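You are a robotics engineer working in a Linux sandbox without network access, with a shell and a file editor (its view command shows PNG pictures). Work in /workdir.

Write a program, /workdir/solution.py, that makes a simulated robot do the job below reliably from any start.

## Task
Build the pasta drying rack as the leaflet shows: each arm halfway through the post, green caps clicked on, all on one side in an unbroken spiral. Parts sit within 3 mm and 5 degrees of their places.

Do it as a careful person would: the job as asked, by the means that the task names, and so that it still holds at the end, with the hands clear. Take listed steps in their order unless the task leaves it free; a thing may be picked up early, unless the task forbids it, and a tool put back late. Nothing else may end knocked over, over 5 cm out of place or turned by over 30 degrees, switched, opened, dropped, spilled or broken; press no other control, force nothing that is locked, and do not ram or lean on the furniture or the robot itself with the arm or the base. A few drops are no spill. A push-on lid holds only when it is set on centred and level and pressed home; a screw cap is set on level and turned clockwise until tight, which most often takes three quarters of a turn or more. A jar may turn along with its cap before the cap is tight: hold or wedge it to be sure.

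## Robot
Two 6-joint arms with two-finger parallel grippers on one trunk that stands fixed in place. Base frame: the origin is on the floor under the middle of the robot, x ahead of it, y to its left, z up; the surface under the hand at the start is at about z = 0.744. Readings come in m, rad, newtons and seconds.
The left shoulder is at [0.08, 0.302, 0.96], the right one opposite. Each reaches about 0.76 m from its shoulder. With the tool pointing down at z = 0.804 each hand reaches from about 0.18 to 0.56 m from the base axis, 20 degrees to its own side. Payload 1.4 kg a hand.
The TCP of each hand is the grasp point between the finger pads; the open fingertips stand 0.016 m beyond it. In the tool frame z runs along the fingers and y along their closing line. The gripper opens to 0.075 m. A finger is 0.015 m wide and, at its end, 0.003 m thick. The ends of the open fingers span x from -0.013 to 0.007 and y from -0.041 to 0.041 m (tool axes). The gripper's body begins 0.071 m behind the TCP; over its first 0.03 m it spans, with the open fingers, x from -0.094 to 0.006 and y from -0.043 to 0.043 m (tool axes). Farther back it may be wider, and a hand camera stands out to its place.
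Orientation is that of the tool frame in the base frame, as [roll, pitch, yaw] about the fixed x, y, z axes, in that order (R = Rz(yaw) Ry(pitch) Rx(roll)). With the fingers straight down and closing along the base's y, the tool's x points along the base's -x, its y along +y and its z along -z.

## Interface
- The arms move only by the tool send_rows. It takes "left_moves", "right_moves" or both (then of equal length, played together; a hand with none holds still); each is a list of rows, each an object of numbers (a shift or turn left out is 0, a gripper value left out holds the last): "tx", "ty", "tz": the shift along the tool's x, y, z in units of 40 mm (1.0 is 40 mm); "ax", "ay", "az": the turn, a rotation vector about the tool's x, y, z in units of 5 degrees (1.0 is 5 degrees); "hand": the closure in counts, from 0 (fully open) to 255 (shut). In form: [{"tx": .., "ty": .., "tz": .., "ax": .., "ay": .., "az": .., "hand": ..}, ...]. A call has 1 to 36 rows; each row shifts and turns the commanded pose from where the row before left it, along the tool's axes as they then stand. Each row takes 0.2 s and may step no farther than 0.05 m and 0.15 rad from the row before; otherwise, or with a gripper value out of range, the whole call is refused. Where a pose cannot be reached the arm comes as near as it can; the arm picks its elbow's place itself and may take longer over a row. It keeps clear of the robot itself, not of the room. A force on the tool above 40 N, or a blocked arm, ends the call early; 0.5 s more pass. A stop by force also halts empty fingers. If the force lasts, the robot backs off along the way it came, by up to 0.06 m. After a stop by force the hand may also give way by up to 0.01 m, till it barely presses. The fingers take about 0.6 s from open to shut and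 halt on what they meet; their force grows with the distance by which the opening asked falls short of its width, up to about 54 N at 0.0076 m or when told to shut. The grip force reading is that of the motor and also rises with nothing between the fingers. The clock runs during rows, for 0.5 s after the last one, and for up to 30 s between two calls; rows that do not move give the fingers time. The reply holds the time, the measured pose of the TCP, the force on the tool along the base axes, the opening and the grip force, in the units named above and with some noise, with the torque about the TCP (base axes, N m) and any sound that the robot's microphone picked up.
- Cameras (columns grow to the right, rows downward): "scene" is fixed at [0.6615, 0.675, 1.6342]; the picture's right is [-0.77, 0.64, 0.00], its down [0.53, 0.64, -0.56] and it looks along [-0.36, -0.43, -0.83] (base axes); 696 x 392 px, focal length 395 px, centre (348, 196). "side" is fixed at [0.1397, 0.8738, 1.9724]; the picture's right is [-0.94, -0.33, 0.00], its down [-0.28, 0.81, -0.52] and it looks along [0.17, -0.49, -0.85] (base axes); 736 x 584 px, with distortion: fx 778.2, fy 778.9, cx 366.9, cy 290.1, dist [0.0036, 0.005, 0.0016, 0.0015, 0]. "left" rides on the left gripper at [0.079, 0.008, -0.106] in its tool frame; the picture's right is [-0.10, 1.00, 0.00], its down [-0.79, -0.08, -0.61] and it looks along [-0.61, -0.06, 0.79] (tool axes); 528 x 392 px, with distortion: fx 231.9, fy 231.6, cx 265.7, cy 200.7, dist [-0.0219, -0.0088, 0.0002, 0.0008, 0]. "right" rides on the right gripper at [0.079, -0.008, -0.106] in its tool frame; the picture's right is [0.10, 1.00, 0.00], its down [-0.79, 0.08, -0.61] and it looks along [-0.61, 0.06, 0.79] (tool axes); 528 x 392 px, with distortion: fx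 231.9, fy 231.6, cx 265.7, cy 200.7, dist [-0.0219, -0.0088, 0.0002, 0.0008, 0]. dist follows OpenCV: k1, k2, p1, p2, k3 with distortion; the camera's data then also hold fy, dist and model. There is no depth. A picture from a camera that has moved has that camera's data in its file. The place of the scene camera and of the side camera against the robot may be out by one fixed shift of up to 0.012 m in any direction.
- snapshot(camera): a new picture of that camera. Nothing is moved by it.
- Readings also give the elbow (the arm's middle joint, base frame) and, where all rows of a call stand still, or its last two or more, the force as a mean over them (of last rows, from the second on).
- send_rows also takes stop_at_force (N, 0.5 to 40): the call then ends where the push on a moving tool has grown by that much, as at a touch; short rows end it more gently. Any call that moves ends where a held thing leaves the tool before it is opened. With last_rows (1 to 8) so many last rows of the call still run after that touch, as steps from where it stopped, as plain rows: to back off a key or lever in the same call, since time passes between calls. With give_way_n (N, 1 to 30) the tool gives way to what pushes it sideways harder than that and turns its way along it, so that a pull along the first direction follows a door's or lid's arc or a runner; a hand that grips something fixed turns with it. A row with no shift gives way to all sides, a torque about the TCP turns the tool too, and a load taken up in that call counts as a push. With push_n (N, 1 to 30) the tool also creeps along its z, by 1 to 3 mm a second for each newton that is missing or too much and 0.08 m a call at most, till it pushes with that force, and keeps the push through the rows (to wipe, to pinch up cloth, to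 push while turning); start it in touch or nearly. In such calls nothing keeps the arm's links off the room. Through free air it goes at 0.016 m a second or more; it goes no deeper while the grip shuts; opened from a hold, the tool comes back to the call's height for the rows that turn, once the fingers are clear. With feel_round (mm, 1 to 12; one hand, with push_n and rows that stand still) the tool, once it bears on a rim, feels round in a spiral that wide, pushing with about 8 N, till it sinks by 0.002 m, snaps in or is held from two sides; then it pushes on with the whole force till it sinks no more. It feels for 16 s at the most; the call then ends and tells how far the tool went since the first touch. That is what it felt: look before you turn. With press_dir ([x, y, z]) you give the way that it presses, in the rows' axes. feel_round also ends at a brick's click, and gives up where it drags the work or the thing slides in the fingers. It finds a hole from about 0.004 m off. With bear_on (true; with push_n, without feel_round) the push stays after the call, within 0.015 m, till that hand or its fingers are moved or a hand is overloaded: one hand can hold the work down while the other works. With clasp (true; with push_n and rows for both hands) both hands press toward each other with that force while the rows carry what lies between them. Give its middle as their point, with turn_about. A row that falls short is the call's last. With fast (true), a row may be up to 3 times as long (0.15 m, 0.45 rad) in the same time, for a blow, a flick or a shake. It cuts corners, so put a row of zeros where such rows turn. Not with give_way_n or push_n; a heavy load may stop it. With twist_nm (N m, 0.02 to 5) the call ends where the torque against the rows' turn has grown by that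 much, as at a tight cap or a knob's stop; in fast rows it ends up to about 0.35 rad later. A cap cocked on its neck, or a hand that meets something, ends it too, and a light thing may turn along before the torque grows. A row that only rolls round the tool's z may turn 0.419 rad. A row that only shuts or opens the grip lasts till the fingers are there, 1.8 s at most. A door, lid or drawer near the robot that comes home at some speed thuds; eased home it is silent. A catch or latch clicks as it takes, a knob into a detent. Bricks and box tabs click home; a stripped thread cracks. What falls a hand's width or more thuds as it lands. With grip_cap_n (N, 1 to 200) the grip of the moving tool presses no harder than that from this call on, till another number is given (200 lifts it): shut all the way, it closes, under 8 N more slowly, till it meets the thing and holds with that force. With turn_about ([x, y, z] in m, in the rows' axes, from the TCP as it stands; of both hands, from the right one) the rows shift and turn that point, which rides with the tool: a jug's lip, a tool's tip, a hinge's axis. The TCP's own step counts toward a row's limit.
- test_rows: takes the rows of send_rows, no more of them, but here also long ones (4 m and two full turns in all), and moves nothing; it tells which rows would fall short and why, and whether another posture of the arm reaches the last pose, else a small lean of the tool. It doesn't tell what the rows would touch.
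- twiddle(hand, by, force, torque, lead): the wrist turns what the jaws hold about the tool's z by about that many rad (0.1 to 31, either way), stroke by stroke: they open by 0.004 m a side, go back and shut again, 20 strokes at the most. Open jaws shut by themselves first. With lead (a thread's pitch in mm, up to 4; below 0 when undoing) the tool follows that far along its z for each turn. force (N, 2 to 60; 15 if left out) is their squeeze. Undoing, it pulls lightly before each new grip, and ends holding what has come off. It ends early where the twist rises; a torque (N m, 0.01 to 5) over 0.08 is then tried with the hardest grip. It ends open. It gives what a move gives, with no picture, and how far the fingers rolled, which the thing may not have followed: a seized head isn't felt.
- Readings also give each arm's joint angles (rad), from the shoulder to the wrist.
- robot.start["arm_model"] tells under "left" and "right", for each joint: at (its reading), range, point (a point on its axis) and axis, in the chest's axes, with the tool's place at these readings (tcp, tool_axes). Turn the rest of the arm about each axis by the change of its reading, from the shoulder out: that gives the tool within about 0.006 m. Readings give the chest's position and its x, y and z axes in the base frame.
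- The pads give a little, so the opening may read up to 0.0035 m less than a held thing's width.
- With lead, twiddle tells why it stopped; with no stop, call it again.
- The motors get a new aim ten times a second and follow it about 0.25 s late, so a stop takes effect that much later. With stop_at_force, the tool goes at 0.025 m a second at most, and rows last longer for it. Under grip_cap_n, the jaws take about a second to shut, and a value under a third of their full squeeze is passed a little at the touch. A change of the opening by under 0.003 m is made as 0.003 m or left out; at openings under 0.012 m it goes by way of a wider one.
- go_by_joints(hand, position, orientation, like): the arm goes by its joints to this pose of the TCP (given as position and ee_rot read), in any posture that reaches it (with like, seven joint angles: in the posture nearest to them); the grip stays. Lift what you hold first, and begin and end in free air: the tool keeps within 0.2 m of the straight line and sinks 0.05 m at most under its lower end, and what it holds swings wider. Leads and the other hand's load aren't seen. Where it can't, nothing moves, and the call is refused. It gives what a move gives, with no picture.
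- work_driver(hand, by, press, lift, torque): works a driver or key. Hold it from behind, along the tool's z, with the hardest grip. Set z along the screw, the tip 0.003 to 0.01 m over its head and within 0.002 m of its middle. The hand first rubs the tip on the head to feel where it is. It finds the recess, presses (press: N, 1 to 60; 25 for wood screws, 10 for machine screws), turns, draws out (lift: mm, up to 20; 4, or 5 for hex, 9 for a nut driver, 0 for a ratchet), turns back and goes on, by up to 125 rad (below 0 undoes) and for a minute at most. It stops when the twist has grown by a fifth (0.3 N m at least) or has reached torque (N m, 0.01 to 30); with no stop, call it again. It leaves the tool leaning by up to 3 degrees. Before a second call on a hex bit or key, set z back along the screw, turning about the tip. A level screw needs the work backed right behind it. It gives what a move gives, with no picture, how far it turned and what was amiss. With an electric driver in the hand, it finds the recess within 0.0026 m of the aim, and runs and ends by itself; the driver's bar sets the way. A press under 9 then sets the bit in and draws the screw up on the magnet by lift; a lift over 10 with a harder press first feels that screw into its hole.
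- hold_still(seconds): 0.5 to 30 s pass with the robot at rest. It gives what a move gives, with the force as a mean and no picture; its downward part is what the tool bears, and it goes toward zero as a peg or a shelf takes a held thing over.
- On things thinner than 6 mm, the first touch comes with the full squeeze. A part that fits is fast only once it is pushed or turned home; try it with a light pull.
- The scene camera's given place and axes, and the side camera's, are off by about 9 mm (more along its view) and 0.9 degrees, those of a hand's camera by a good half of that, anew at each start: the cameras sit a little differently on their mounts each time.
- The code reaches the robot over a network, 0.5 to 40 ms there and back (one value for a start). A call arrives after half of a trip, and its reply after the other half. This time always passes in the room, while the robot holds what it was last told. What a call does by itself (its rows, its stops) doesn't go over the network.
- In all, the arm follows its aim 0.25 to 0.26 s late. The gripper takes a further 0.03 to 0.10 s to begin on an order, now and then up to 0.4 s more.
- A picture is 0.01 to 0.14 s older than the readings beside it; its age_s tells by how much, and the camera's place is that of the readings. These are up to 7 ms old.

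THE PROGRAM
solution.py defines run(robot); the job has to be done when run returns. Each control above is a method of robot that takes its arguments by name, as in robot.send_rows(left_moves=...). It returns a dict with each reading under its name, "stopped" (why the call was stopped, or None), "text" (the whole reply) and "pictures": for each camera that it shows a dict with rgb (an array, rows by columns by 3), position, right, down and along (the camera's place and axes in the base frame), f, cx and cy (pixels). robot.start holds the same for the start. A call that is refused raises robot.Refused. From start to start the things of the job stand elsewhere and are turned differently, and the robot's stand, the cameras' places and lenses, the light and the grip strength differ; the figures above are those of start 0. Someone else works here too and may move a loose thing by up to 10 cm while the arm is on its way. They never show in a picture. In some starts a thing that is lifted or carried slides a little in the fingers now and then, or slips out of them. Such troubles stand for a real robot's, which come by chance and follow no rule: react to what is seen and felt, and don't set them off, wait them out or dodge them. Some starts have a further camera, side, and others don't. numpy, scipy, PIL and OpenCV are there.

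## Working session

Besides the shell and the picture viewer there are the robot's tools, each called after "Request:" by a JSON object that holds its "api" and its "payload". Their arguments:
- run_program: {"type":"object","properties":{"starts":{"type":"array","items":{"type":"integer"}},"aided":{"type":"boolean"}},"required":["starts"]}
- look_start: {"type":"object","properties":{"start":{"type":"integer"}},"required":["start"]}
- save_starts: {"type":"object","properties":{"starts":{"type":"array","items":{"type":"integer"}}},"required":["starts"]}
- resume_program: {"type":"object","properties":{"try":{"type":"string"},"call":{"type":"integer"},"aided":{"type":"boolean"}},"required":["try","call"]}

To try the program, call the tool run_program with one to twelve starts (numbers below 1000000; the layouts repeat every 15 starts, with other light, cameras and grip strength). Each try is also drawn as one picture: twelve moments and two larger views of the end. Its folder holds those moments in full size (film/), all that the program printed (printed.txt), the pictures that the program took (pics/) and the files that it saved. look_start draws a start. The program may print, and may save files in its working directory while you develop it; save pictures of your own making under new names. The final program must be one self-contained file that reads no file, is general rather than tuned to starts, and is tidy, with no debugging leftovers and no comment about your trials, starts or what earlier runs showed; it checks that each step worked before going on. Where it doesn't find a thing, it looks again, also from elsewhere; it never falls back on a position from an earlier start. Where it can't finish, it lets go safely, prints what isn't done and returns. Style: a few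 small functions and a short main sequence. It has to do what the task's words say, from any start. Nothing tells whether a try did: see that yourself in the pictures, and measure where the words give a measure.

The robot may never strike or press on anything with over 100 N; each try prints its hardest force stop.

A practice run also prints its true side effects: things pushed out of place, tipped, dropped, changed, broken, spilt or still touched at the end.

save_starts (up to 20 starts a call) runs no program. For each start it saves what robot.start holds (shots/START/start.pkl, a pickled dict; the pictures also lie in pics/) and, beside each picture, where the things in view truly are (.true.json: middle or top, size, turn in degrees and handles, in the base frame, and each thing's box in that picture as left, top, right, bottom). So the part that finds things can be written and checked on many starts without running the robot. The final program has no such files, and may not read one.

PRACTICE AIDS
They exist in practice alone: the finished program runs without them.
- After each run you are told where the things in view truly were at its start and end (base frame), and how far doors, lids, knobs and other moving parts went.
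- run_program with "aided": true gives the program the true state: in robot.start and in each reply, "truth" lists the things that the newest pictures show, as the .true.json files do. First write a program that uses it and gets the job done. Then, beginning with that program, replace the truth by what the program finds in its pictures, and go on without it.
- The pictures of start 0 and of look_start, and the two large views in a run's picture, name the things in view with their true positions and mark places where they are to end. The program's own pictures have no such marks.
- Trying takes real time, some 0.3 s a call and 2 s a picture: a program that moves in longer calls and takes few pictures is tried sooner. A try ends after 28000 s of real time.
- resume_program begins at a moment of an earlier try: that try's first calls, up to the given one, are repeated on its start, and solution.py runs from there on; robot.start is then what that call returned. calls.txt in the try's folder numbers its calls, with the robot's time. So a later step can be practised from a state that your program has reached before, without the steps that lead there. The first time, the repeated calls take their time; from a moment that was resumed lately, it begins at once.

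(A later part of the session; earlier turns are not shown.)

```bash
cd /workdir && cat src/k_arms.py src/m_main.py
```

```text
# ---------------------------------------------------------------- holding arms, turning the rack

HEAD, TAIL = -1, 1
CAP_SEAT = ARM_END - CAP_HALF
TURNING_FORCE = 4.0


def end_grasps(world, arm, end):
    """Grasps of one end of an arm, with their costs."""
    flip = pose(turn=np.pi * X * (end == TAIL))
    along = CAP_SEAT if end == HEAD or world.on(arm) else ARM_TIP - 12
    top = from_the_top(world[arm] @ flip)
    return [((abs(roll) + 2 * abs(pitch - 55)) * 3e-5, flip @ rod_grasp(-along, pitch, top + roll))
            for pitch in range(25, 101, 15) for roll in range(-105, 106, 15)]


def holding_merit(space, T):
    return space.merit(T, backed(T))


def hold_end(rig, hand, arm, end, grasp=None):
    world, space = rig.world, rig.space(hand, width=OPENING)
    if grasp is None:
        grasp = best_of(end_grasps(world, arm, end), lambda grasp: holding_merit(space, world[arm] @ grasp),
                        "hold " + arm, 0.011)
    name = world.on(arm)[0] if end == TAIL and world.on(arm) else arm
    take_hold(rig, hand, name, inv(world[name]) @ world[arm] @ grasp)


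def off_centre(world, arm):
    """How far an arm has gone beyond the middle of its hole."""
    return offset(world["post"] @ world.frames[arm].seat[1], world[arm])[2]


def centre_and_let_go(rig, hand, arm, moved):
    """Slides the arm that a hand has hold of to the middle of its hole, while the other hand watches."""
    world, watcher = rig.world, OTHER[hand]
    rig.look_from(watcher, arm, [-0.07 * Z, 0.135 * Z], distances=(0.25, 0.3), pitches=(20, 35, 50),
                  reserved=rig.space(hand).swept(backed(world[hand])))
    rig.check(watcher, [arm, "post"], moved)
    world.attach(arm, hand)
    for attempt in range(6):
        LOG('  centre', round(off_centre(world, arm) / MM, 1))  # DEV
        if abs(off_centre(world, arm)) < (0.7 + 0.1 * attempt) * MM:
            break
        rig.settle(hand, pose(-off_centre(world, arm) * world[arm][:3, 2]) @ world[hand], world[arm], (4, 4, 0.5))
        rig.check(watcher, [arm, "post"])
    let_go(rig, hand)
    rig.check(watcher, [arm, "post"])
    LOG('  centre end', round(off_centre(world, arm) / MM, 1))  # DEV


def plan_stroke(rig, turn):
    """The most of a turn that can be done at once: its angle, the arm, the left hand's end and both grasps."""
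    world, count = rig.world, int(abs(turn) / (10 * DEG)) + 1
    stages = [move_rack(world.copy(), 0, turn * i / count) for i in range(count + 1)]
    spaces = {hand: [later_space(rig, hand, stage) for stage in stages] for hand in HANDS}

    def share(hand, arm, grasp):
        merits = (holding_merit(space, stage[arm] @ grasp) for space, stage in zip(spaces[hand], stages))
        return (len(list(itertools.takewhile(lambda merit: merit > 0.01, merits))) - 1) / count

    def start(arm, end):
        return np.sign(turn) * wrap(heading(end * world[arm][:3, 2]) - np.pi / 2)

    strokes, ideal = [], -min(abs(turn) / 2, 40 * DEG)
    for arm, end in sorted(itertools.product(world.on("post"), (HEAD, TAIL)), key=lambda lever: abs(start(*lever) - ideal))[:3]:
        most = min(1, (75 * DEG - start(arm, end)) / abs(turn))
        with contextlib.suppress(NoWay):
            grasps = {hand: best_of(end_grasps(world, arm, end * SIDE[hand]), functools.partial(share, hand, arm),
                                    "turn the rack", most) for hand in HANDS}
            strokes.append((turn * min(most, *(share(hand, arm, grasps[hand]) for hand in HANDS)), arm, end, grasps))
            if strokes[-1][0] == turn:
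                break
    if not strokes:
        raise NoWay("no way to turn the rack")
    return max(strokes, key=lambda stroke: abs(stroke[0]))


def swing(rig, turn, force):
    """Both hands, on the ends of an arm, go round the post and push along their way; gives how far they got."""
    world, paths, pushes = rig.world, {}, {}
    before = np.array([apply(world[hand], PINCH / 2) for hand in HANDS])
    post, rows = world["post"][:3, 3], int(abs(turn) / (3.5 * DEG)) + 2
    for hand, pinch in zip(HANDS, before):
        path = rig.limbs[hand].line([pose(post, turn * (i + 1) / rows * Z) @ pose(-post) @ world[hand] for i in range(rows)])
        paths[hand] = [piece[-1] for piece in np.split(path, rows)]
        pushes[hand] = pinch, force * np.cross(Z, unit((pinch - post) * (X + Y)))
    rig.follow(paths, pushes)
    after = np.array([apply(world[hand], PINCH / 2) for hand in HANDS])
    turned = wrap(heading(after[0] - after[1]) - heading(before[0] - before[1]))
    move_rack(world, np.mean(after - before, axis=0), turned)
    LOG('  swing', round(turn / DEG, 1), round(turned / DEG, 1), np.mean(after - before, axis=0) / MM)  # DEV
    return turned


def turn_rack(rig, k, direction):
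    """Turns the rack, with a hand on each end of an arm, until hole k points this way."""
    world = rig.world
    for tolerance in (4, 10, 10, 12, 12):
        turn = wrap(direction - hole_heading(world["post"], k))
        LOG('turn', round(turn / DEG))  # DEV
        if abs(turn) < tolerance * DEG:
            return
        stroke, arm, end, grasps = plan_stroke(rig, turn)
        park(rig, RIGHT)
        for hand in HANDS:
            hold_end(rig, hand, arm, end * SIDE[hand], grasps[hand])
        slack = 3 * DEG * np.sign(stroke)
        left = stroke + slack
        for force in TURNING_FORCE * np.array([1, 1.3, 1.6]):
            if left / slack > 1:
                left -= swing(rig, left, force * np.sign(stroke))
        swing(rig, -slack, 0)
        let_go(rig, LEFT)
        centre_and_let_go(rig, RIGHT, arm, moved=5)
        park(rig, LEFT)
    raise Setback("the rack did not turn")


def facing(rig, k, window, directions, plan):
    """Makes a plan for work at hole k; the rack is turned first if the hole points badly or there is none."""
    if not rig.threaded:
        return plan()
    if not window[0] < hole_heading(rig.world["post"], k) / DEG < window[1]:
        turn_rack(rig, k, directions[0] * DEG)
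    for direction in directions[1:]:
        with contextlib.suppress(NoWay):
            return plan()
        turn_rack(rig, k, direction * DEG)
    return plan()


# ---------------------------------------------------------------- threading arms

TIP = pose(ARM_TIP * MM * Z)
THROUGH = ARM_TIP + POST_RADIUS
PLAY_IN_HOLE = spread((0.4, 0.4, 100), (1, 1, 1000))
ROLLS = sorted(range(-105, 106, 15), key=abs)
ARM_HOLDS = [(abs(pitch - 65) * 1e-4 + (along + CAP_SEAT) * 2e-4, (along, pitch))
             for along in (-CAP_SEAT, -62) for pitch in range(40, 101, 5)]


def in_hole(k, depth, roll):
    return hole(k) @ pose((depth - THROUGH) * MM * Z, roll * DEG * Z)


def upright_roll(world, arm):
    """The roll in its hole with which the hand that holds an arm is right above it."""
    return -heading((inv(world[arm]) @ world[RIGHT])[:3, 2]) / DEG


def threading_poses(world, arm, k, roll):
    poses = [tool_for(world, RIGHT, arm, world["post"] @ in_hole(k, depth, roll)) for depth in (-25, 70, THROUGH)]
    return poses + [backed(poses[-1])]


def threading_merit(rig, room, arm, k, grasp):
    later = holding(rig.world, RIGHT, arm, grasp)
    return max(room.merit(*threading_poses(later, arm, k, roll)) for roll in ROLLS)


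def plan_arm(rig, k):
    """The loose arm, and the grasp, that suit hole k best."""
    world, space = rig.world, later_space(rig, RIGHT, rig.world)
    loose = sorted(set(ARMS) - set(rig.threaded.values()), key=lambda arm: norm(world[arm][:2, 3] - rig.spot))
    later_merit = functools.cache(lambda *hold: threading_merit(rig, space, loose[0], k, rod_grasp(*hold, 0)))

    def grasp(arm, along, pitch):
        return rod_grasp(along, pitch, from_the_top(world[arm]))

    def merit(option):
        return min(2 * picking_merit(space, world[option[0]] @ grasp(*option)), later_merit(*option[1:]))

    options = [(cost + 0.001 * i, (arm, *hold)) for i, arm in enumerate(loose) for cost, hold in ARM_HOLDS]
    option = best_of(options, merit, "take an arm", 0.016)
    return option[0], grasp(*option)


def thread_arm(rig, k):
    world, arm, room = rig.world, rig.held(RIGHT), later_space(rig, RIGHT, rig.world)
    roll = best_of([(abs(roll) * 5e-5, upright_roll(world, arm) + roll) for roll in ROLLS],
                   lambda roll: room.merit(*threading_poses(world, arm, k, roll)), "thread " + arm, 0.03)

    def tool(depth):
        return tool_for(world, RIGHT, arm, world["post"] @ in_hole(k, depth, roll))

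    park(rig, LEFT)
    rig.travel(RIGHT, tool(-25))
    rig.check(RIGHT, [arm], 3)
    eyes, way = [], rig.space(RIGHT).swept(*threading_poses(world, arm, k, roll))
    for depth in (-12, -8):
        eyes = [rig.look_from(LEFT, arm, [TIP[:3, 3], 0.8 * TIP[:3, 3]], earlier=eyes, reserved=way)]
        rig.check(LEFT, ["post", arm], 0.2)
        rig.glide(RIGHT, tool(depth))
    feel_in(rig, RIGHT, LEFT, "post", in_hole(k, 0.5, roll) @ TIP, TIP, depth=11, force=0.5)
    for depth in (25, 50, 85, 120, THROUGH):
        rig.glide(RIGHT, tool(depth), speed=0.05, push=TOUCHING)
        rig.check(LEFT, ["post", arm], 2)
        miss = offset(world["post"] @ in_hole(k, depth, roll), world[arm])
        LOG('  thread', depth, miss / spread(1, 1))  # DEV
        if norm(miss[:3]) > 0.012:
            raise Setback(arm + " is stuck on its way through the post")
    world.seat(arm, "post", in_hole(k, THROUGH, roll), PLAY_IN_HOLE)
    rig.threaded[k] = arm
    let_go(rig, RIGHT)
    rig.check(LEFT, ["post", arm])
# ---------------------------------------------------------------- the job

def look_around(rig):
    survey(rig, AS_LAID_OUT, least_views=6)
    post = inv(rig.world["table"]) @ rig.world["post"]
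    rig.world.put("post rest", "table", pose(apply(post, 0.132 * Z) * [1, 1, 0], heading(post[:3, 2]) * Z))
    park(rig, RIGHT)
    rig.spot = work_spot(rig)


def mount_arm(rig, k):
    LOG('ARM', k, round(hole_heading(rig.world["post"], k) / DEG))  # DEV
    if k not in rig.threaded:
        if rig.held(RIGHT) not in ARMS and rig.held(LEFT) not in ARMS:
            least = 60 if k + 1 in rig.threaded else 33
            window, directions = (least, 115), (max(least + 14, 47 + 30 * (k % 3)), 70, 90)
            pick(rig, RIGHT, *facing(rig, k, window, directions, lambda: plan_arm(rig, k)))
        fetch_far_caps(rig, k)
        thread_arm(rig, k)
    park(rig, LEFT)


def mount_first_arm(rig):
    """The rack cannot be turned until it has an arm, so that goes into the lowest hole that points a handy way."""
    mount_arm(rig, next((k for k in (0, 1) if hole_heading(rig.world["post"], k) > 33 * DEG), 2))


def true_up(rig):
    """Looks the rack over from both sides and slides back any arm that is off centre."""
    world = rig.world
    for _ in range(3):
        for hand, moved in zip(HANDS, (2, 0.1)):
            for tier in ((0, 1, 2), (3, 4, 5)):
                ends = [apply(hole(k), end * ARM_END * MM * Z) for k in tier for end in (HEAD, TAIL)]
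                rig.look_from(hand, "post", ends, distances=(0.27, 0.32, 0.37), pitches=(10, 20, 30, 42))
                rig.check(hand, [rig.threaded[k] for k in tier], moved)
            park(rig, hand)
        LOG('off', np.array([off_centre(world, arm) for arm in ARMS]) / MM)  # DEV
        astray = [arm for arm in ARMS if abs(off_centre(world, arm)) > 1.5 * MM]
        if not astray:
            return
        for arm in astray:
            for hand, end in sorted(itertools.product(HANDS, (HEAD, TAIL)),
                                    key=lambda way: norm(apply(world[arm], way[1] * 0.13 * Z) - FOOT[way[0]][:3, 3])):
                with contextlib.suppress(NoWay):
                    hold_end(rig, hand, arm, end)
                    centre_and_let_go(rig, hand, arm, moved=1)
                    park(rig, *HANDS)
                    break
    raise Setback("not all arms are halfway through")


def recover(rig):
    """Frees the hands from whatever they were at, keeping loose parts in them, and looks where things are."""
    for hand, limb in rig.limbs.items():
        name = rig.held(hand)
        if name and limb.width < EMPTY and not rig.world.frames[name].seat:
            rig.world.put(name, "table", NOWHERE)
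        if limb.shut and (not rig.held(hand) or rig.world.frames[name].seat):
            let_go(rig, hand)
        elif limb.refuge is not None:
            rig.glide(hand, limb.refuge, push=TOUCHING)
    survey(rig, loose_things(rig.world))


def persist(rig, step, *args):
    """Does a step; after a setback it looks round and tries again."""
    for attempt in range(TRIES):
        try:
            if attempt:
                recover(rig)
            return step(rig, *args)
        except Setback as setback:
            LOG('SETBACK', setback, __import__('traceback').format_exc().count('') and [f.name for f in __import__('traceback').extract_tb(setback.__traceback__)][1:])  # DEV
            reason = setback
    raise reason


TRIES = 3
STEPS = [(look_around,), (gather_caps,), (mount_post,), (slide_rack,), (mount_first_arm,),
         *((mount_arm, k) for k in (0, 1, 2)), *((mount_cap, k) for k in (2, 1, 0)),
         *((mount_arm, k) for k in (3, 4, 5)), *((mount_cap, k) for k in (5, 4, 3)), (true_up,)]


def run(robot):
    rig = Rig(robot)
    for step, *args in STEPS:
        step(rig, *args)
```

```bash
cd /workdir && cat src/l_caps.py
```

```text
# ---------------------------------------------------------------- caps

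MOUTH = pose(-CAP_HALF * MM * Z, np.pi * X)
CAP_DEPTH = ARM_TIP + CAP_HALF - CAP_SEAT
PLAY_ON_ARM = spread((0.1, 0.1, 0.3), (0.3, 0.3, 1000))


def on_tip(depth, roll):
    return pose((ARM_TIP + CAP_HALF - depth) * MM * Z, roll * DEG * Z)


def capping_poses(arm_pose, grasp, roll):
    near, home = (arm_pose @ on_tip(depth, roll) @ grasp for depth in (-30, CAP_DEPTH))
    return near, home, backed(home)


def cap_grasps(world, cap, hand=LEFT):
    """Grasps of a cap that stands on the table, with their costs."""
    at = world[cap][:3, 3]
    yaw = heading(at - FOOT[hand][:3, 3])
    return [(abs(pitch - 70) * 1e-4 + abs(aside) * 4e-5,
             inv(world[cap]) @ tool_pose(at + 0.001 * Z, yaw + aside * DEG, pitch * DEG) @ pose(-PINCH))
            for pitch in (110, 95, 80, 70, 60, 50, 44, 38) for aside in (0, -25, 25, -50, 50, -75, 75)]


def loose_caps(world):
    return [cap for cap in CAPS if cap in world.on("table")]


def plan_cap(rig, arm):
    """The loose cap, and the grasp, that suit an arm best."""
    world, space = rig.world, later_space(rig, LEFT, rig.world)

    def merit(option):
        cap, grasp = option
        now = 2 * picking_merit(space, world[cap] @ grasp)
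        return now > 0 and min(now, max(space.merit(*capping_poses(world[arm], grasp, roll)) for roll in range(0, 360, 15)) + 0.004)

    options = [(cost, (cap, grasp)) for cap in loose_caps(world) for cost, grasp in cap_grasps(world, cap)]
    return best_of(options, merit, "take a cap", 0.015)


def squeeze(rig, arm, force):
    """Both hands push toward each other along an arm."""
    tip, along = (rig.world[arm] @ TIP)[:3, 3], rig.world[arm][:3, 2]
    rig.follow({hand: [limb.wanted] * 3 for hand, limb in rig.limbs.items()},
               {hand: (tip, -SIDE[hand] * force * along) for hand in HANDS})


def press_cap(rig, arm):
    """Presses the cap in the left hand onto an arm, which the right hand holds against it, until it clicks."""
    world, cap, room = rig.world, rig.held(LEFT), later_space(rig, LEFT, rig.world)
    grasp = inv(world[cap]) @ world[LEFT]
    roll = best_roll(room, functools.partial(capping_poses, world[arm], grasp), "put on " + cap)

    def tool(depth):
        return tool_for(world, LEFT, cap, world[arm] @ on_tip(depth, roll))

    rig.travel(LEFT, tool(-30))
    hold_end(rig, RIGHT, arm, HEAD)
    world.attach(arm, RIGHT)
    world.loosen(arm, spread(0.7, (0.4, 0.4, 0)))
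    rig.check(LEFT, [cap], 3)
    rig.check(RIGHT, [])
    rig.glide(LEFT, tool(-12))
    CHECKPOINT(rig, f'cap{arm[-1]}_lined')  # DEV
    rig.clicked = False
    feel_in(rig, LEFT, LEFT, arm, on_tip(0, roll) @ MOUTH, MOUTH, depth=10, force=0.5)
    rig.glide(LEFT, tool(CAP_DEPTH), push=TOUCHING)
    for force in range(6, 43, 6):
        if not rig.clicked:
            squeeze(rig, arm, force)
            LOG('  squeeze', force, offset(world[arm], world[cap])[:3] / MM, rig.reply['left_ft_force'], rig.reply['right_ft_force'])  # DEV
    squeeze(rig, arm, 0)
    if not rig.clicked:
        raise Setback(cap + " did not click on")
    world.put(cap, arm, on_tip(CAP_DEPTH, 0))
    world.seat(cap, arm, on_tip(CAP_DEPTH, 0), PLAY_ON_ARM)
    let_go(rig, LEFT)
    rig.check(LEFT, [cap], 3)
    centre_and_let_go(rig, RIGHT, arm, moved=2)


def mount_cap(rig, k):
    arm = rig.threaded[k]
    if not rig.world.on(arm):
        if not rig.held(LEFT):
            pick(rig, LEFT, *facing(rig, k, (70, 125), (107 if k % 3 else 87, 100), lambda: plan_cap(rig, arm)))
        press_cap(rig, arm)


# ---------------------------------------------------------------- bringing the caps to hand

CAP_PLACE, CAP_REACH = np.array([0.52, 0.36]), 0.65
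STANDING = pose(CAP_HALF * MM * Z)
RAKE_GRASP = pose(turn=np.pi * X) @ rod_grasp(12 - ARM_TIP, 55, 0)


def handy_ground(rig):
    return (norm(GRID - FOOT[LEFT][:2, 3], axis=2) < CAP_REACH) & ~racks_ground(rig)


def awkward_caps(rig):
    """The caps that are far out or in the rack's way, nearest first."""
    caps = [cap for cap in loose_caps(rig.world) if not handy_ground(rig)[cells(rig.world[cap][:3, 3])]]
    return sorted(caps, key=lambda cap: norm(rig.world[cap][:3, 3] - FOOT[LEFT][:3, 3]))


def moving_grasp(rig, hand, cap):
    """A grasp with which this hand can take a cap, if there is one."""
    space = later_space(rig, hand, rig.world)
    with contextlib.suppress(NoWay):
        return best_of(cap_grasps(rig.world, cap, hand), lambda grasp: 2 * picking_merit(space, rig.world[cap] @ grasp),
                       "move " + cap, 0.015)
    return None


def gather_caps(rig):
    """Sets awkward caps down in handy places; those that only the right hand can take go by way of the base."""
    world = rig.world
    for cap in [*world.on(LEFT), *world.on(RIGHT), *awkward_caps(rig)]:
        for hand in (LEFT, RIGHT, LEFT):
            if cap in awkward_caps(rig) and not rig.held(hand) and (grasp := moving_grasp(rig, hand, cap)) is not None:
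                park(rig, OTHER[hand])
                pick(rig, hand, cap, grasp)
            if rig.held(LEFT) in CAPS:
                put_down(rig, LEFT, bare_places(rig, rig.held(LEFT), STANDING, CAP_PLACE, racks_ground(rig)))
            if rig.held(RIGHT) in CAPS:
                put_down(rig, RIGHT, [(0, world["base"] @ pose(0.065 * side, turn * DEG * Z) @ STANDING)
                                      for side in [max((X, Y, -X, -Y), key=lambda side: side @ world["base"][1, :3])]
                                      for turn in range(0, 360, 15)])


def way_to_go(rig):
    """For each cell, how far a cap has to slide from there, round what is in the way, to handy ground."""
    things = footprint(body for name, body in rig.world.bodies("table").items() if name not in CAPS)
    free = ~grown(things, 0.02) & (rig.terrain.height < 0.03) & (rig.terrain.inland > 0.02)
    reached, way = handy_ground(rig) & free, np.zeros(free.shape)
    for _ in range(40):
        way += 0.01 * ~reached
        reached = grown(reached, 0.012) & free
    return way


def rake(rig, cap):
    """Draws a cap nearer with the arm in the left hand, whose head slides on the table and serves as a hook."""
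    world, arm, at, way = rig.world, rig.held(LEFT), rig.world[cap][:3, 3], way_to_go(rig)
    whole, sweeping, hand_alone = rig.space(LEFT), rig.space(LEFT, without=CAPS), rig.space(LEFT, without=[arm])

    def beside(slant):
        return pose(at, (heading(at - FOOT[LEFT][:3, 3]) + slant * DEG) * Z)

    def pull(slant, angle, length):
        return beside(slant)[:3, :3] @ [-np.sin(angle * DEG), np.sign(slant) * np.cos(angle * DEG), 0] * length * MM

    def tool(slant, roll, shift):
        laid = pose(turn=-87.5 * DEG * Y) @ pose(0.102 * Z, roll * DEG * Z)
        return tool_for(world, LEFT, arm, pose(shift - pull(slant, 0, ARM_RADIUS + CAP_RADIUS)) @ beside(slant) @ laid)

    @functools.cache
    def starting_merit(slant, roll):
        start = tool(slant, roll, pull(slant, 0, -12) + 0.01 * Z)
        return whole.merit(start, raised(start))

    def merit(option):
        end = raised(tool(*option), 0.01) if starting_merit(*option[:2]) > 0.003 else None
        return end is not None and min(starting_merit(*option[:2]), sweeping.merit(end, raised(end)), hand_alone.merit(end))

    options = []
    for slant, angle, length in itertools.product([*range(-85, -19, 5), *range(20, 86, 5)], (0, 20, 40), (60, 40, 25)):
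        track = way[cells(at + np.linspace(0, pull(slant, angle, length), 6))]
        if track[-1] < track[0] >= track.max():
            options += [(0.2 * track[-1] + 3e-5 * abs(angle - 15), (slant, roll, pull(slant, angle, length)))
                        for roll in range(0, 360, 10)]
    slant, roll, shift = best_of(options, merit, "rake in " + cap, 0.008)
    LOG('rake', slant, roll, at[:2] // MM, shift[:2] // MM)  # DEV
    rig.travel(LEFT, raised(tool(slant, roll, pull(slant, 0, -12))))
    rig.check(LEFT, [arm, cap], 3, if_in_view=True)
    start, touch, end = (tool(slant, roll, step - 0.002 * Z) for step in (pull(slant, 0, -12), 0, shift))
    rig.glide(LEFT, raised(start, 0.027))
    rig.glide(LEFT, start, touch, end, pose(pull(slant, 20, -8)) @ end, speed=0.025, push=TOUCHING)
    withdraw(rig, LEFT, raised(world[LEFT]))
    MOCK_RAKE(rig, cap, shift)  # DEV
    for name in awkward_caps(rig):
        world.put(name, "table", NOWHERE)
    survey(rig, loose_things(world))


def rake_any(rig):
    """Makes one stroke at a cap that the left hand cannot take; tells whether there was one to make."""
    for cap in awkward_caps(rig):
        if moving_grasp(rig, LEFT, cap) is None:
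            with contextlib.suppress(NoWay):
                rake(rig, cap)
                return True
    return False


def fetch_far_caps(rig, k):
    """The arm that is meant for hole k first serves the left hand as a rake for caps beyond its reach."""
    gather_caps(rig)
    for _ in range(3):
        if awkward_caps(rig) and rig.held(RIGHT):
            hand_over(rig, RIGHT, RAKE_GRASP)
        if rig.held(LEFT):
            strokes = next(count for count in itertools.count() if count == 12 or not rake_any(rig))
            merit = functools.partial(threading_merit, rig, later_space(rig, RIGHT, rig.world), rig.held(LEFT), k)
            grasps = [(cost / 2, rod_grasp(*hold, 0)) for cost, hold in ARM_HOLDS]
            hand_over(rig, LEFT, best_of(grasps, merit, "take back the arm"))
            gather_caps(rig)
            if not strokes:
                return
```

```bash
cd /workdir && cat src/a_geometry.py src/b_shapes.py src/d_armmodel.py
```

```text
"""Builds the pasta drying rack: post into the base, six arms through the post, a cap on each."""
import contextlib
import copy
import functools
import itertools

import cv2
import numpy as np
from scipy.optimize import least_squares
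from scipy.spatial import ConvexHull
from scipy.spatial.transform import Rotation

LEFT, RIGHT = HANDS = ("left", "right")
X, Y, Z = np.eye(3)
DEG, MM = np.pi / 180, 0.001
inv, norm = np.linalg.inv, np.linalg.norm
LOG = CHECKPOINT = MOCK_RAKE = lambda *args: None  # DEV


class Setback(Exception):
    """A step did not work out."""


class NoWay(Setback):
    """As things stand, the hands cannot do a step."""


# ---------------------------------------------------------------- poses

def unit(v):
    return v / np.maximum(norm(v, axis=-1, keepdims=True), 1e-12)


def pose(at=(0, 0, 0), turn=(0, 0, 0)):
    """4 x 4 pose from a position and a rotation vector."""
    T = np.eye(4)
    T[:3, :3], T[:3, 3] = cv2.Rodrigues(np.asarray(turn, float))[0], at
    return T


def apply(T, points):
    return np.asarray(points) @ T[:3, :3].T + T[:3, 3]


def offset(A, B):
    """Shift and rotation vector that lead from pose A to pose B, in A's axes."""
    M = inv(A) @ B
    return np.r_[M[:3, 3], Rotation.from_matrix(M[:3, :3]).as_rotvec()]


def between(A, B, share):
    return A @ pose(*(share * offset(A, B)).reshape(2, 3))


def heading(v):
    return np.arctan2(v[1], v[0])


def wrap(angle, period=2 * np.pi):
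    return (angle + period / 2) % period - period / 2


def backed(T, distance=0.05):
    return T @ pose(-distance * Z)


def raised(T, height=0.05):
    return pose(height * Z) @ T


def tool_pose(at, yaw, pitch, roll=0.0):
    """Tool pose whose fingers point along the heading yaw, pitch below the horizontal."""
    return pose(at, yaw * Z) @ pose(turn=(pitch + np.pi / 2) * Y) @ pose(turn=roll * Z)


# ---------------------------------------------------------------- arm kinematics

FOOT = {LEFT: pose([0.06, 0.3, 0.96]), RIGHT: pose([0.06, -0.3, 0.96])}
JOINT_AT = np.array([[0, 0, 0], [20, 0, 0], [0, 0, 264], [245, 0, 60], [74, 0, 0], [0, 0, 0]]) * MM
JOINT_AXIS = np.array([Z, Y, Y, Y, Z, X])
JOINT_MIN = np.array([-2.58, -1.535, -1.15, -1.535, -1.535, -2.059])
JOINT_MAX = np.array([2.58, 2.059, 1.483, 1.535, 1.535, 2.059])
TCP = pose([0.1663, 0, -0.044], np.pi / 2 * Y)


def link_poses(foot, q):
    """Poses of the six links and of the tool."""
    poses = [foot]
    for at, axis, angle in zip(JOINT_AT, JOINT_AXIS, q):
        poses.append(poses[-1] @ pose(at, axis * angle))
    return poses[1:] + [poses[-1] @ TCP]


def joints(foot, T):
    """Joint angles for a tool pose; beyond the arm's reach the elbow comes out straight."""
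    wrist = inv(foot) @ T @ inv(TCP)
    at, along = wrist[:3, 3], wrist[:3, 0]
    yaw = heading(at)
    along = apply(pose(turn=-yaw * Z), along)
    pitch, side = np.arctan2(-along[2], along[0]), np.arcsin(np.clip(along[1], -1, 1))
    upper, fore, hinge = norm(JOINT_AT[2:5], axis=1)
    out = norm(at[:2]) - JOINT_AT[1, 0] - hinge * np.cos(pitch)
    up = at[2] + hinge * np.sin(pitch)
    bend = np.arccos(np.clip((out**2 + up**2 - upper**2 - fore**2) / (2 * upper * fore), -1, 1))
    shoulder = np.arctan2(out, up) - np.arctan2(fore * np.sin(bend), upper + fore * np.cos(bend))
    elbow = bend - np.arctan2(JOINT_AT[3, 0], JOINT_AT[3, 2])
    rest = inv(pose(turn=yaw * Z) @ pose(turn=pitch * Y) @ pose(turn=side * Z)) @ wrist
    roll = np.arctan2(rest[2, 1], rest[1, 1])
    return np.array([yaw, shoulder, elbow, pitch - shoulder - elbow, side, roll])
# ---------------------------------------------------------------- shapes

class Solid:
    """A convex piece, given by its corners in mm: its planes, and points along its edges."""

    def __init__(self, corners, spacing=1.5):
        hull = ConvexHull(np.asarray(corners, float) * MM)
        self.corners = hull.points[hull.vertices]
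        self.planes = np.unique(hull.equations.round(7), axis=0)
        self.middle, self.half = (self.corners.min(0) + self.corners.max(0)) / 2, np.ptp(self.corners, axis=0) / 2
        edges = []
        for face, corner in itertools.product(range(len(hull.simplices)), range(3)):
            other = hull.neighbors[face, corner]
            normals = hull.equations[[face, other], :3]
            if other > face and normals[0] @ normals[1] < 0.9999:
                a, b = hull.points[np.delete(hull.simplices[face], corner)]
                count = int(norm(b - a) / (spacing * MM)) + 1
                edges += [[a + (b - a) * (i + 0.5) / count, *normals] for i in range(count)]
        self.edges = np.array(edges)

    def outline(self, eye):
        """The edge points (with the normals of their two faces) that bound the piece, seen from eye."""
        facing = np.einsum("ni,nki->nk", eye - self.edges[:, 0], self.edges[:, 1:]) > 0
        return self.edges[facing[:, 0] != facing[:, 1]]

    def hides(self, eye, points):
        """Whether the piece lies between the eye and each point."""
        height = self.planes[:, :3] @ eye + self.planes[:, 3]
        rate = (points - eye) @ self.planes[:, :3].T + 1e-12
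        crossing = -height / rate
        enters = np.where(rate < 0, crossing, 0).max(1, initial=0)
        return enters < np.where(rate > 0, crossing, 1).min(1, initial=1)

    def distance(self, points, limit):
        """Distance of the nearest of the points, or limit if they are all farther off."""
        x, y, z = np.abs(points - self.middle).T < (self.half + max(limit, 0))[:, None]
        near = points[x & y & z]
        return (near @ self.planes[:, :3].T + self.planes[:, 3]).max(1).min(initial=limit)


def box(xs, ys, zs, spacing=1.5):
    return Solid(list(itertools.product(xs, ys, zs)), spacing)


def rod(radius, start, end, bevels=(0, 0), sides=36, spacing=1.5, axes=(X, Y, Z), centre=(0, 0, 0)):
    """A cylinder along the third of the axes, with bevelled ends."""
    rings = {(radius - bevels[0], start), (radius, start + bevels[0]),
             (radius, end - bevels[1]), (radius - bevels[1], end)}
    corners = [[r * np.cos(a), r * np.sin(a), z]
               for r, z in rings for a in np.arange(sides) * 2 * np.pi / sides]
    return Solid(np.array(corners) @ np.array(axes) + centre, spacing)


# Sizes in mm. The base's frame lies on its top, the post's at its shoulder, an arm's in the middle
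# of the finished arm (z toward the bare tip) and a cap's in its middle (z toward the closed end).
BASE_HALF, BASE_THICK, SOCKET_HALF = 100, 36, 12.5
POST_RADIUS, POST_TOP, TENON_HALF, TENON_LENGTH = 19, 269, 12, 26
HOLE_RADIUS, HOLE_HEIGHTS, HOLE_TURNS = 6.5, 122 + 24 * np.arange(6), np.arange(15, 180, 30) * DEG
ARM_RADIUS, ARM_TIP, ARM_END = 6, 132, 140
CAP_RADIUS, CAP_HALF = 10, 11


def socket_rim():
    return np.array([[(SOCKET_HALF * side + s * np.cross(Z, side)) * MM, Z, -side]
                     for side in (X, Y, -X, -Y) for s in np.linspace(-11, 11, 15)])


def hole_rims():
    rims = []
    for height, turn in zip(HOLE_HEIGHTS, HOLE_TURNS):
        for end, a in itertools.product((0, np.pi), np.arange(24) * np.pi / 12):
            y, z = HOLE_RADIUS * np.cos(a), HOLE_RADIUS * np.sin(a)
            surface = np.array([np.sqrt(POST_RADIUS**2 - y**2), y, 0])
            rim = [(surface + (height + z) * Z) * MM, unit(surface), -unit(np.array([0, y, z]))]
            rims.append(apply(pose(turn=(turn + end) * Z), rim))
    return np.array(rims)


class Shape:
    """A thing's convex pieces, its material, the rims of its holes, its weight and its roughly known pieces."""

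    def __init__(self, solids, material=None, rims=np.zeros((0, 3, 3)), weight=0.0, rough=()):
        self.exact, self.solids = solids, [*solids, *rough]
        self.material, self.rims, self.weight = material, rims, weight
        points = np.vstack([s.corners for s in self.solids] + [s.edges[:, 0] for s in self.solids])
        self.points = points[np.unique(np.round(points / (7 * MM)), axis=0, return_index=True)[1]]
        self.centre = (points.min(0) + points.max(0)) / 2
        self.radius = norm(points - self.centre, axis=1).max()

    def outline(self, eye):
        facing = np.sum(unit(eye - self.rims[:, 0]) * self.rims[:, 1], axis=1) > 0.4
        return np.vstack([s.outline(eye) for s in self.exact] + [self.rims[facing]])


def finger(side, sections):
    """A finger whose pad lies in the plane y = 0, from sections (z, x from, x to, thickness)."""
    rings = [[[x, side * y, z] for x in (x0, x1) for y in (0, thick)] for z, x0, x1, thick in sections]
    pieces = [Solid(a + b, 2) for a, b in zip(rings, rings[1:])]
    return Shape(pieces[:-1], BLACK, rough=pieces[-1:])


WOOD, GREEN, BLACK, BLUE = range(4)
BASE = Shape([box((-BASE_HALF, BASE_HALF), (-BASE_HALF, BASE_HALF), (-BASE_THICK, 0))], WOOD, socket_rim())
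POST = Shape([rod(POST_RADIUS, 0, POST_TOP, (0, 2)),
              box((-TENON_HALF, TENON_HALF), (-TENON_HALF, TENON_HALF), (-TENON_LENGTH, 1))],
             WOOD, hole_rims(), weight=1.8)
ARM = Shape([rod(ARM_RADIUS, -ARM_TIP, ARM_TIP, (0, 1)),
             rod(CAP_RADIUS, -ARM_END, 2 * CAP_HALF - ARM_END, (2, 1))], WOOD, weight=0.22)
CAP = Shape([rod(CAP_RADIUS, -CAP_HALF, CAP_HALF, (1, 2))], GREEN)
POST_REST = Shape([box((-90, 90), (-27, 27), (0, 3), 6)] + [box(ends, (-27, 27), (3, 33), 6) for ends in ((-90, -74), (74, 90))])
ARM_REST = Shape([box((-95, 95), (-126, 126), (0, 3), 6)] + [box(ends, (-126, 126), (3, 20), 6) for ends in ((-95, -79), (79, 95))])
TRUNK = Shape([box((-150, 160), (-430, 430), (700, 855), 20), box((-150, 115), (-380, 380), (855, 890), 20),
               rod(35, 890, 1600, sides=8, spacing=20)])
FINGER_SECTIONS = (16, -6, 5, 2.9), (3, -18, 6, 4.4), (-12, -28, 6.5, 6.8), (-50, -52, 7, 22), (-71, -94, 7, 27)
FINGERS = {side: finger(side, FINGER_SECTIONS) for side in (-1, 1)}
PALM = Shape([box((-94, 6), (-45, 45), (-92, -71), 8), rod(31, -200, -85, sides=10, spacing=8, centre=(-44, 0, 0)),
              box((-100, -70), (-18, 18), (-125, -85), 8), box((-20, 66), (-12, 12), (-124, -110), 8),
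              box((-20, 6), (-45, 45), (-71, -54), 8)])
PINCH = np.array([-0.002, 0, 0.007])
CAMERA = Shape([box((-12, 12), (-12, 12), (-24, -2), 6)])
LINKS = [Shape([box((-45, 55), (-50, 50), (-70, 35), 12)]),
         Shape([box((-32, 32), (-45, 45), (-30, 294), 12)]),
         Shape([box((-30, 70), (-35, 35), (-30, 85), 12), box((60, 275), (-35, 35), (30, 90), 12)]),
         Shape([box((-30, 40), (-35, 35), (-30, 50), 12), box((30, 105), (-32, 32), (25, 95), 12)]), None, None]
# ---------------------------------------------------------------- the robot's true shape

JOINT_DOUBT = np.array([0.3, 0.8, 0.3, 2.2, 2.2, 2.2])
SAG = np.array([0, 0.9, 0.55, 3.0, 6.7, 0]) * DEG
STICTION = np.array([0.12, 0.3, 0.28, 0.2, 0.2, 0.18]) * DEG
STIFFNESS = np.array([80, 80, 80, 10, 10, 10])
BACKLASH = 0.12 * DEG
TOUCHING = np.zeros(3), np.zeros(3)


def tool_reading(reply, hand):
    return pose(reply[hand + "_position"], Rotation.from_euler("xyz", reply[hand + "_ee_rot"]).as_rotvec())


def torques(poses, point, force):
    """The joint torques from a force (base axes) at a point (tool axes), given the poses of links and tool."""
    links = np.array(poses[:6])
    moments = np.cross(apply(poses[6], point) - links[:, :3, 3], force)
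    return np.einsum("ni,nij,nj->n", moments, links[:, :3, :3], JOINT_AXIS)


def sag(q):
    """How far each joint bends under the hand's weight."""
    return SAG * torques(link_poses(pose(), q), [-0.044, 0, -0.09], -Z)


class Limb:
    """One robot arm in the world: its motors' angles, bent by sag, backlash and the estimated errors."""

    def __init__(self, world, hand, reading, camera_pose):
        self.world, self.hand, self.aim, self.aim_known = world, hand, reading, False
        self.q, self.slack, self.width = joints(FOOT[hand], reading), 0.0, 0.075
        self.wanted, self.lead, self.trim = self.q, np.zeros(6), np.zeros(6)
        self.push, self.refuge, self.shut = TOUCHING, None, False
        self.mount = inv(reading) @ camera_pose
        self.links = [f"{hand} link {i}" for i in range(6)]
        world.put(hand + " foot", None, FOOT[hand], spread((8, 8, 5), (0.4, 1.4, 0.3)))
        for i, parent in enumerate([hand + " foot"] + self.links[:-1]):
            world.put(self.links[i], parent, pose(), spread(0, JOINT_AXIS[i] * JOINT_DOUBT[i]), LINKS[i])
        world.put(hand, self.links[-1], TCP, shape=PALM)
        world.put(hand + " camera", hand, self.mount, spread((4, 4, 8), 0.4), CAMERA)
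        for side, shape in FINGERS.items():
            world.put(f"{hand} finger {side}", hand, pose(), shape=shape)
        self.follow(reading)
        world.constrain(hand, None, reading, spread(6, 5), reading)

    def follow(self, reading):
        """Takes in a new reading of the tool's pose; the farther the arm went, the less its fine error holds."""
        q = joints(FOOT[self.hand], reading)
        self.slack = np.clip(self.slack - 0.5 * (q[0] - self.q[0]), -BACKLASH, BACKLASH)
        for name, at, axis, angle in zip(self.links, JOINT_AT, JOINT_AXIS, q + sag(q) + self.slack * np.eye(6)[0]):
            self.world.read(name, pose(at, axis * angle))
        open_fingers(self.world, self.hand, self.width)
        moved = min(np.abs(q - self.q).max() / (8 * DEG), 1)
        if moved == 1:
            self.world.put(self.hand, self.links[-1], TCP)
        self.world.loosen(self.hand, spread(0.3, 0.08) * np.sqrt(moved))
        self.world.loosen(self.hand, spread(0, 0.06 * Z) * moved**0.25, about=FOOT[self.hand])
        self.q = q

    def offsets(self):
        return np.array([cv2.Rodrigues(self.world.frames[name].local[:3, :3])[0][:, 0] @ axis
                         for name, axis in zip(self.links, JOINT_AXIS)])

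    def angles(self, T):
        """The motors' angles that truly bring the tool to this pose."""
        q = joints(self.world[self.hand + " foot"], T @ inv(self.world.frames[self.hand].local) @ TCP)
        return q - self.offsets() - sag(q)

    def poses(self, q):
        """The true poses of links and tool at these angles of the motors."""
        return link_poses(self.world[self.hand + " foot"], q + self.offsets() + sag(q))

    def nearest(self, T):
        """Angles within the joints' range that bring the tool to a pose, or nearly."""
        q = self.angles(T)
        if leeway(q) > 0:
            return q
        best = least_squares(lambda q: offset(T, self.poses(q)[-1]) / spread(12, 6),
                             np.clip(q, JOINT_MIN + 0.01, JOINT_MAX - 0.01), bounds=(JOINT_MIN, JOINT_MAX), max_nfev=30)
        if norm(best.fun) > 1:
            raise Setback(f"the {self.hand} arm cannot reach that far")
        return best.x

    def strain(self, q, point, force):
        """How far the soft joints must aim beyond q to bear the load and exert a force at a point (tool axes)."""
        poses, to_tool = self.poses(q), inv(self.world[self.hand])
        loads = [(apply(to_tool @ T, shape.centre), shape.weight * Z)
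                 for shape, T in self.world.bodies(self.hand).values() if shape.weight]
        return sum(torques(poses, *load) for load in [*loads, (point, poses[-1][:3, :3] @ force)]) / STIFFNESS

    def aims(self, path, push=None):
        """Where the motors must aim to pass these angles in spite of friction, load and drift.

        A push is a point and a force, which then ride with the tool."""
        to_tool, aims = inv(self.world[self.hand]), []
        point, force = push or TOUCHING
        point, force = apply(to_tool, point) if force.any() else self.push[0], to_tool[:3, :3] @ force
        ramp = int(norm(force - self.push[1]) / 3) + 1
        for i in range(max(len(path), ramp)):
            before, self.wanted = self.wanted if i else self.q, path[min(i, len(path) - 1)]
            self.lead = np.clip(self.lead + self.wanted - before, -STICTION, STICTION)
            pushed = force + (self.push[1] - force) * max(0, 1 - (i + 1) / ramp)
            aims.append(self.wanted + self.lead + self.trim + self.strain(self.wanted, point, pushed))
        self.push = point, force
        return np.clip(aims, JOINT_MIN - 0.02, JOINT_MAX + 0.02)

    def line(self, poses):
        """Joint angles along straight lines from where the tool is through these poses."""
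        poses = [self.world[self.hand], *poses]
        path = np.array([self.nearest(between(A, B, share))
                         for A, B in zip(poses, poses[1:]) for share in np.linspace(0, 1, 12)])
        return path + self.q - path[0]

    def learn_drift(self):
        self.trim = np.clip(self.trim + 0.5 * np.clip(self.wanted - self.q, -0.6 * DEG, 0.6 * DEG), -DEG, DEG)


def open_fingers(world, hand, width):
    for side in FINGERS:
        world.read(f"{hand} finger {side}", pose(side * width / 2 * Y))
```

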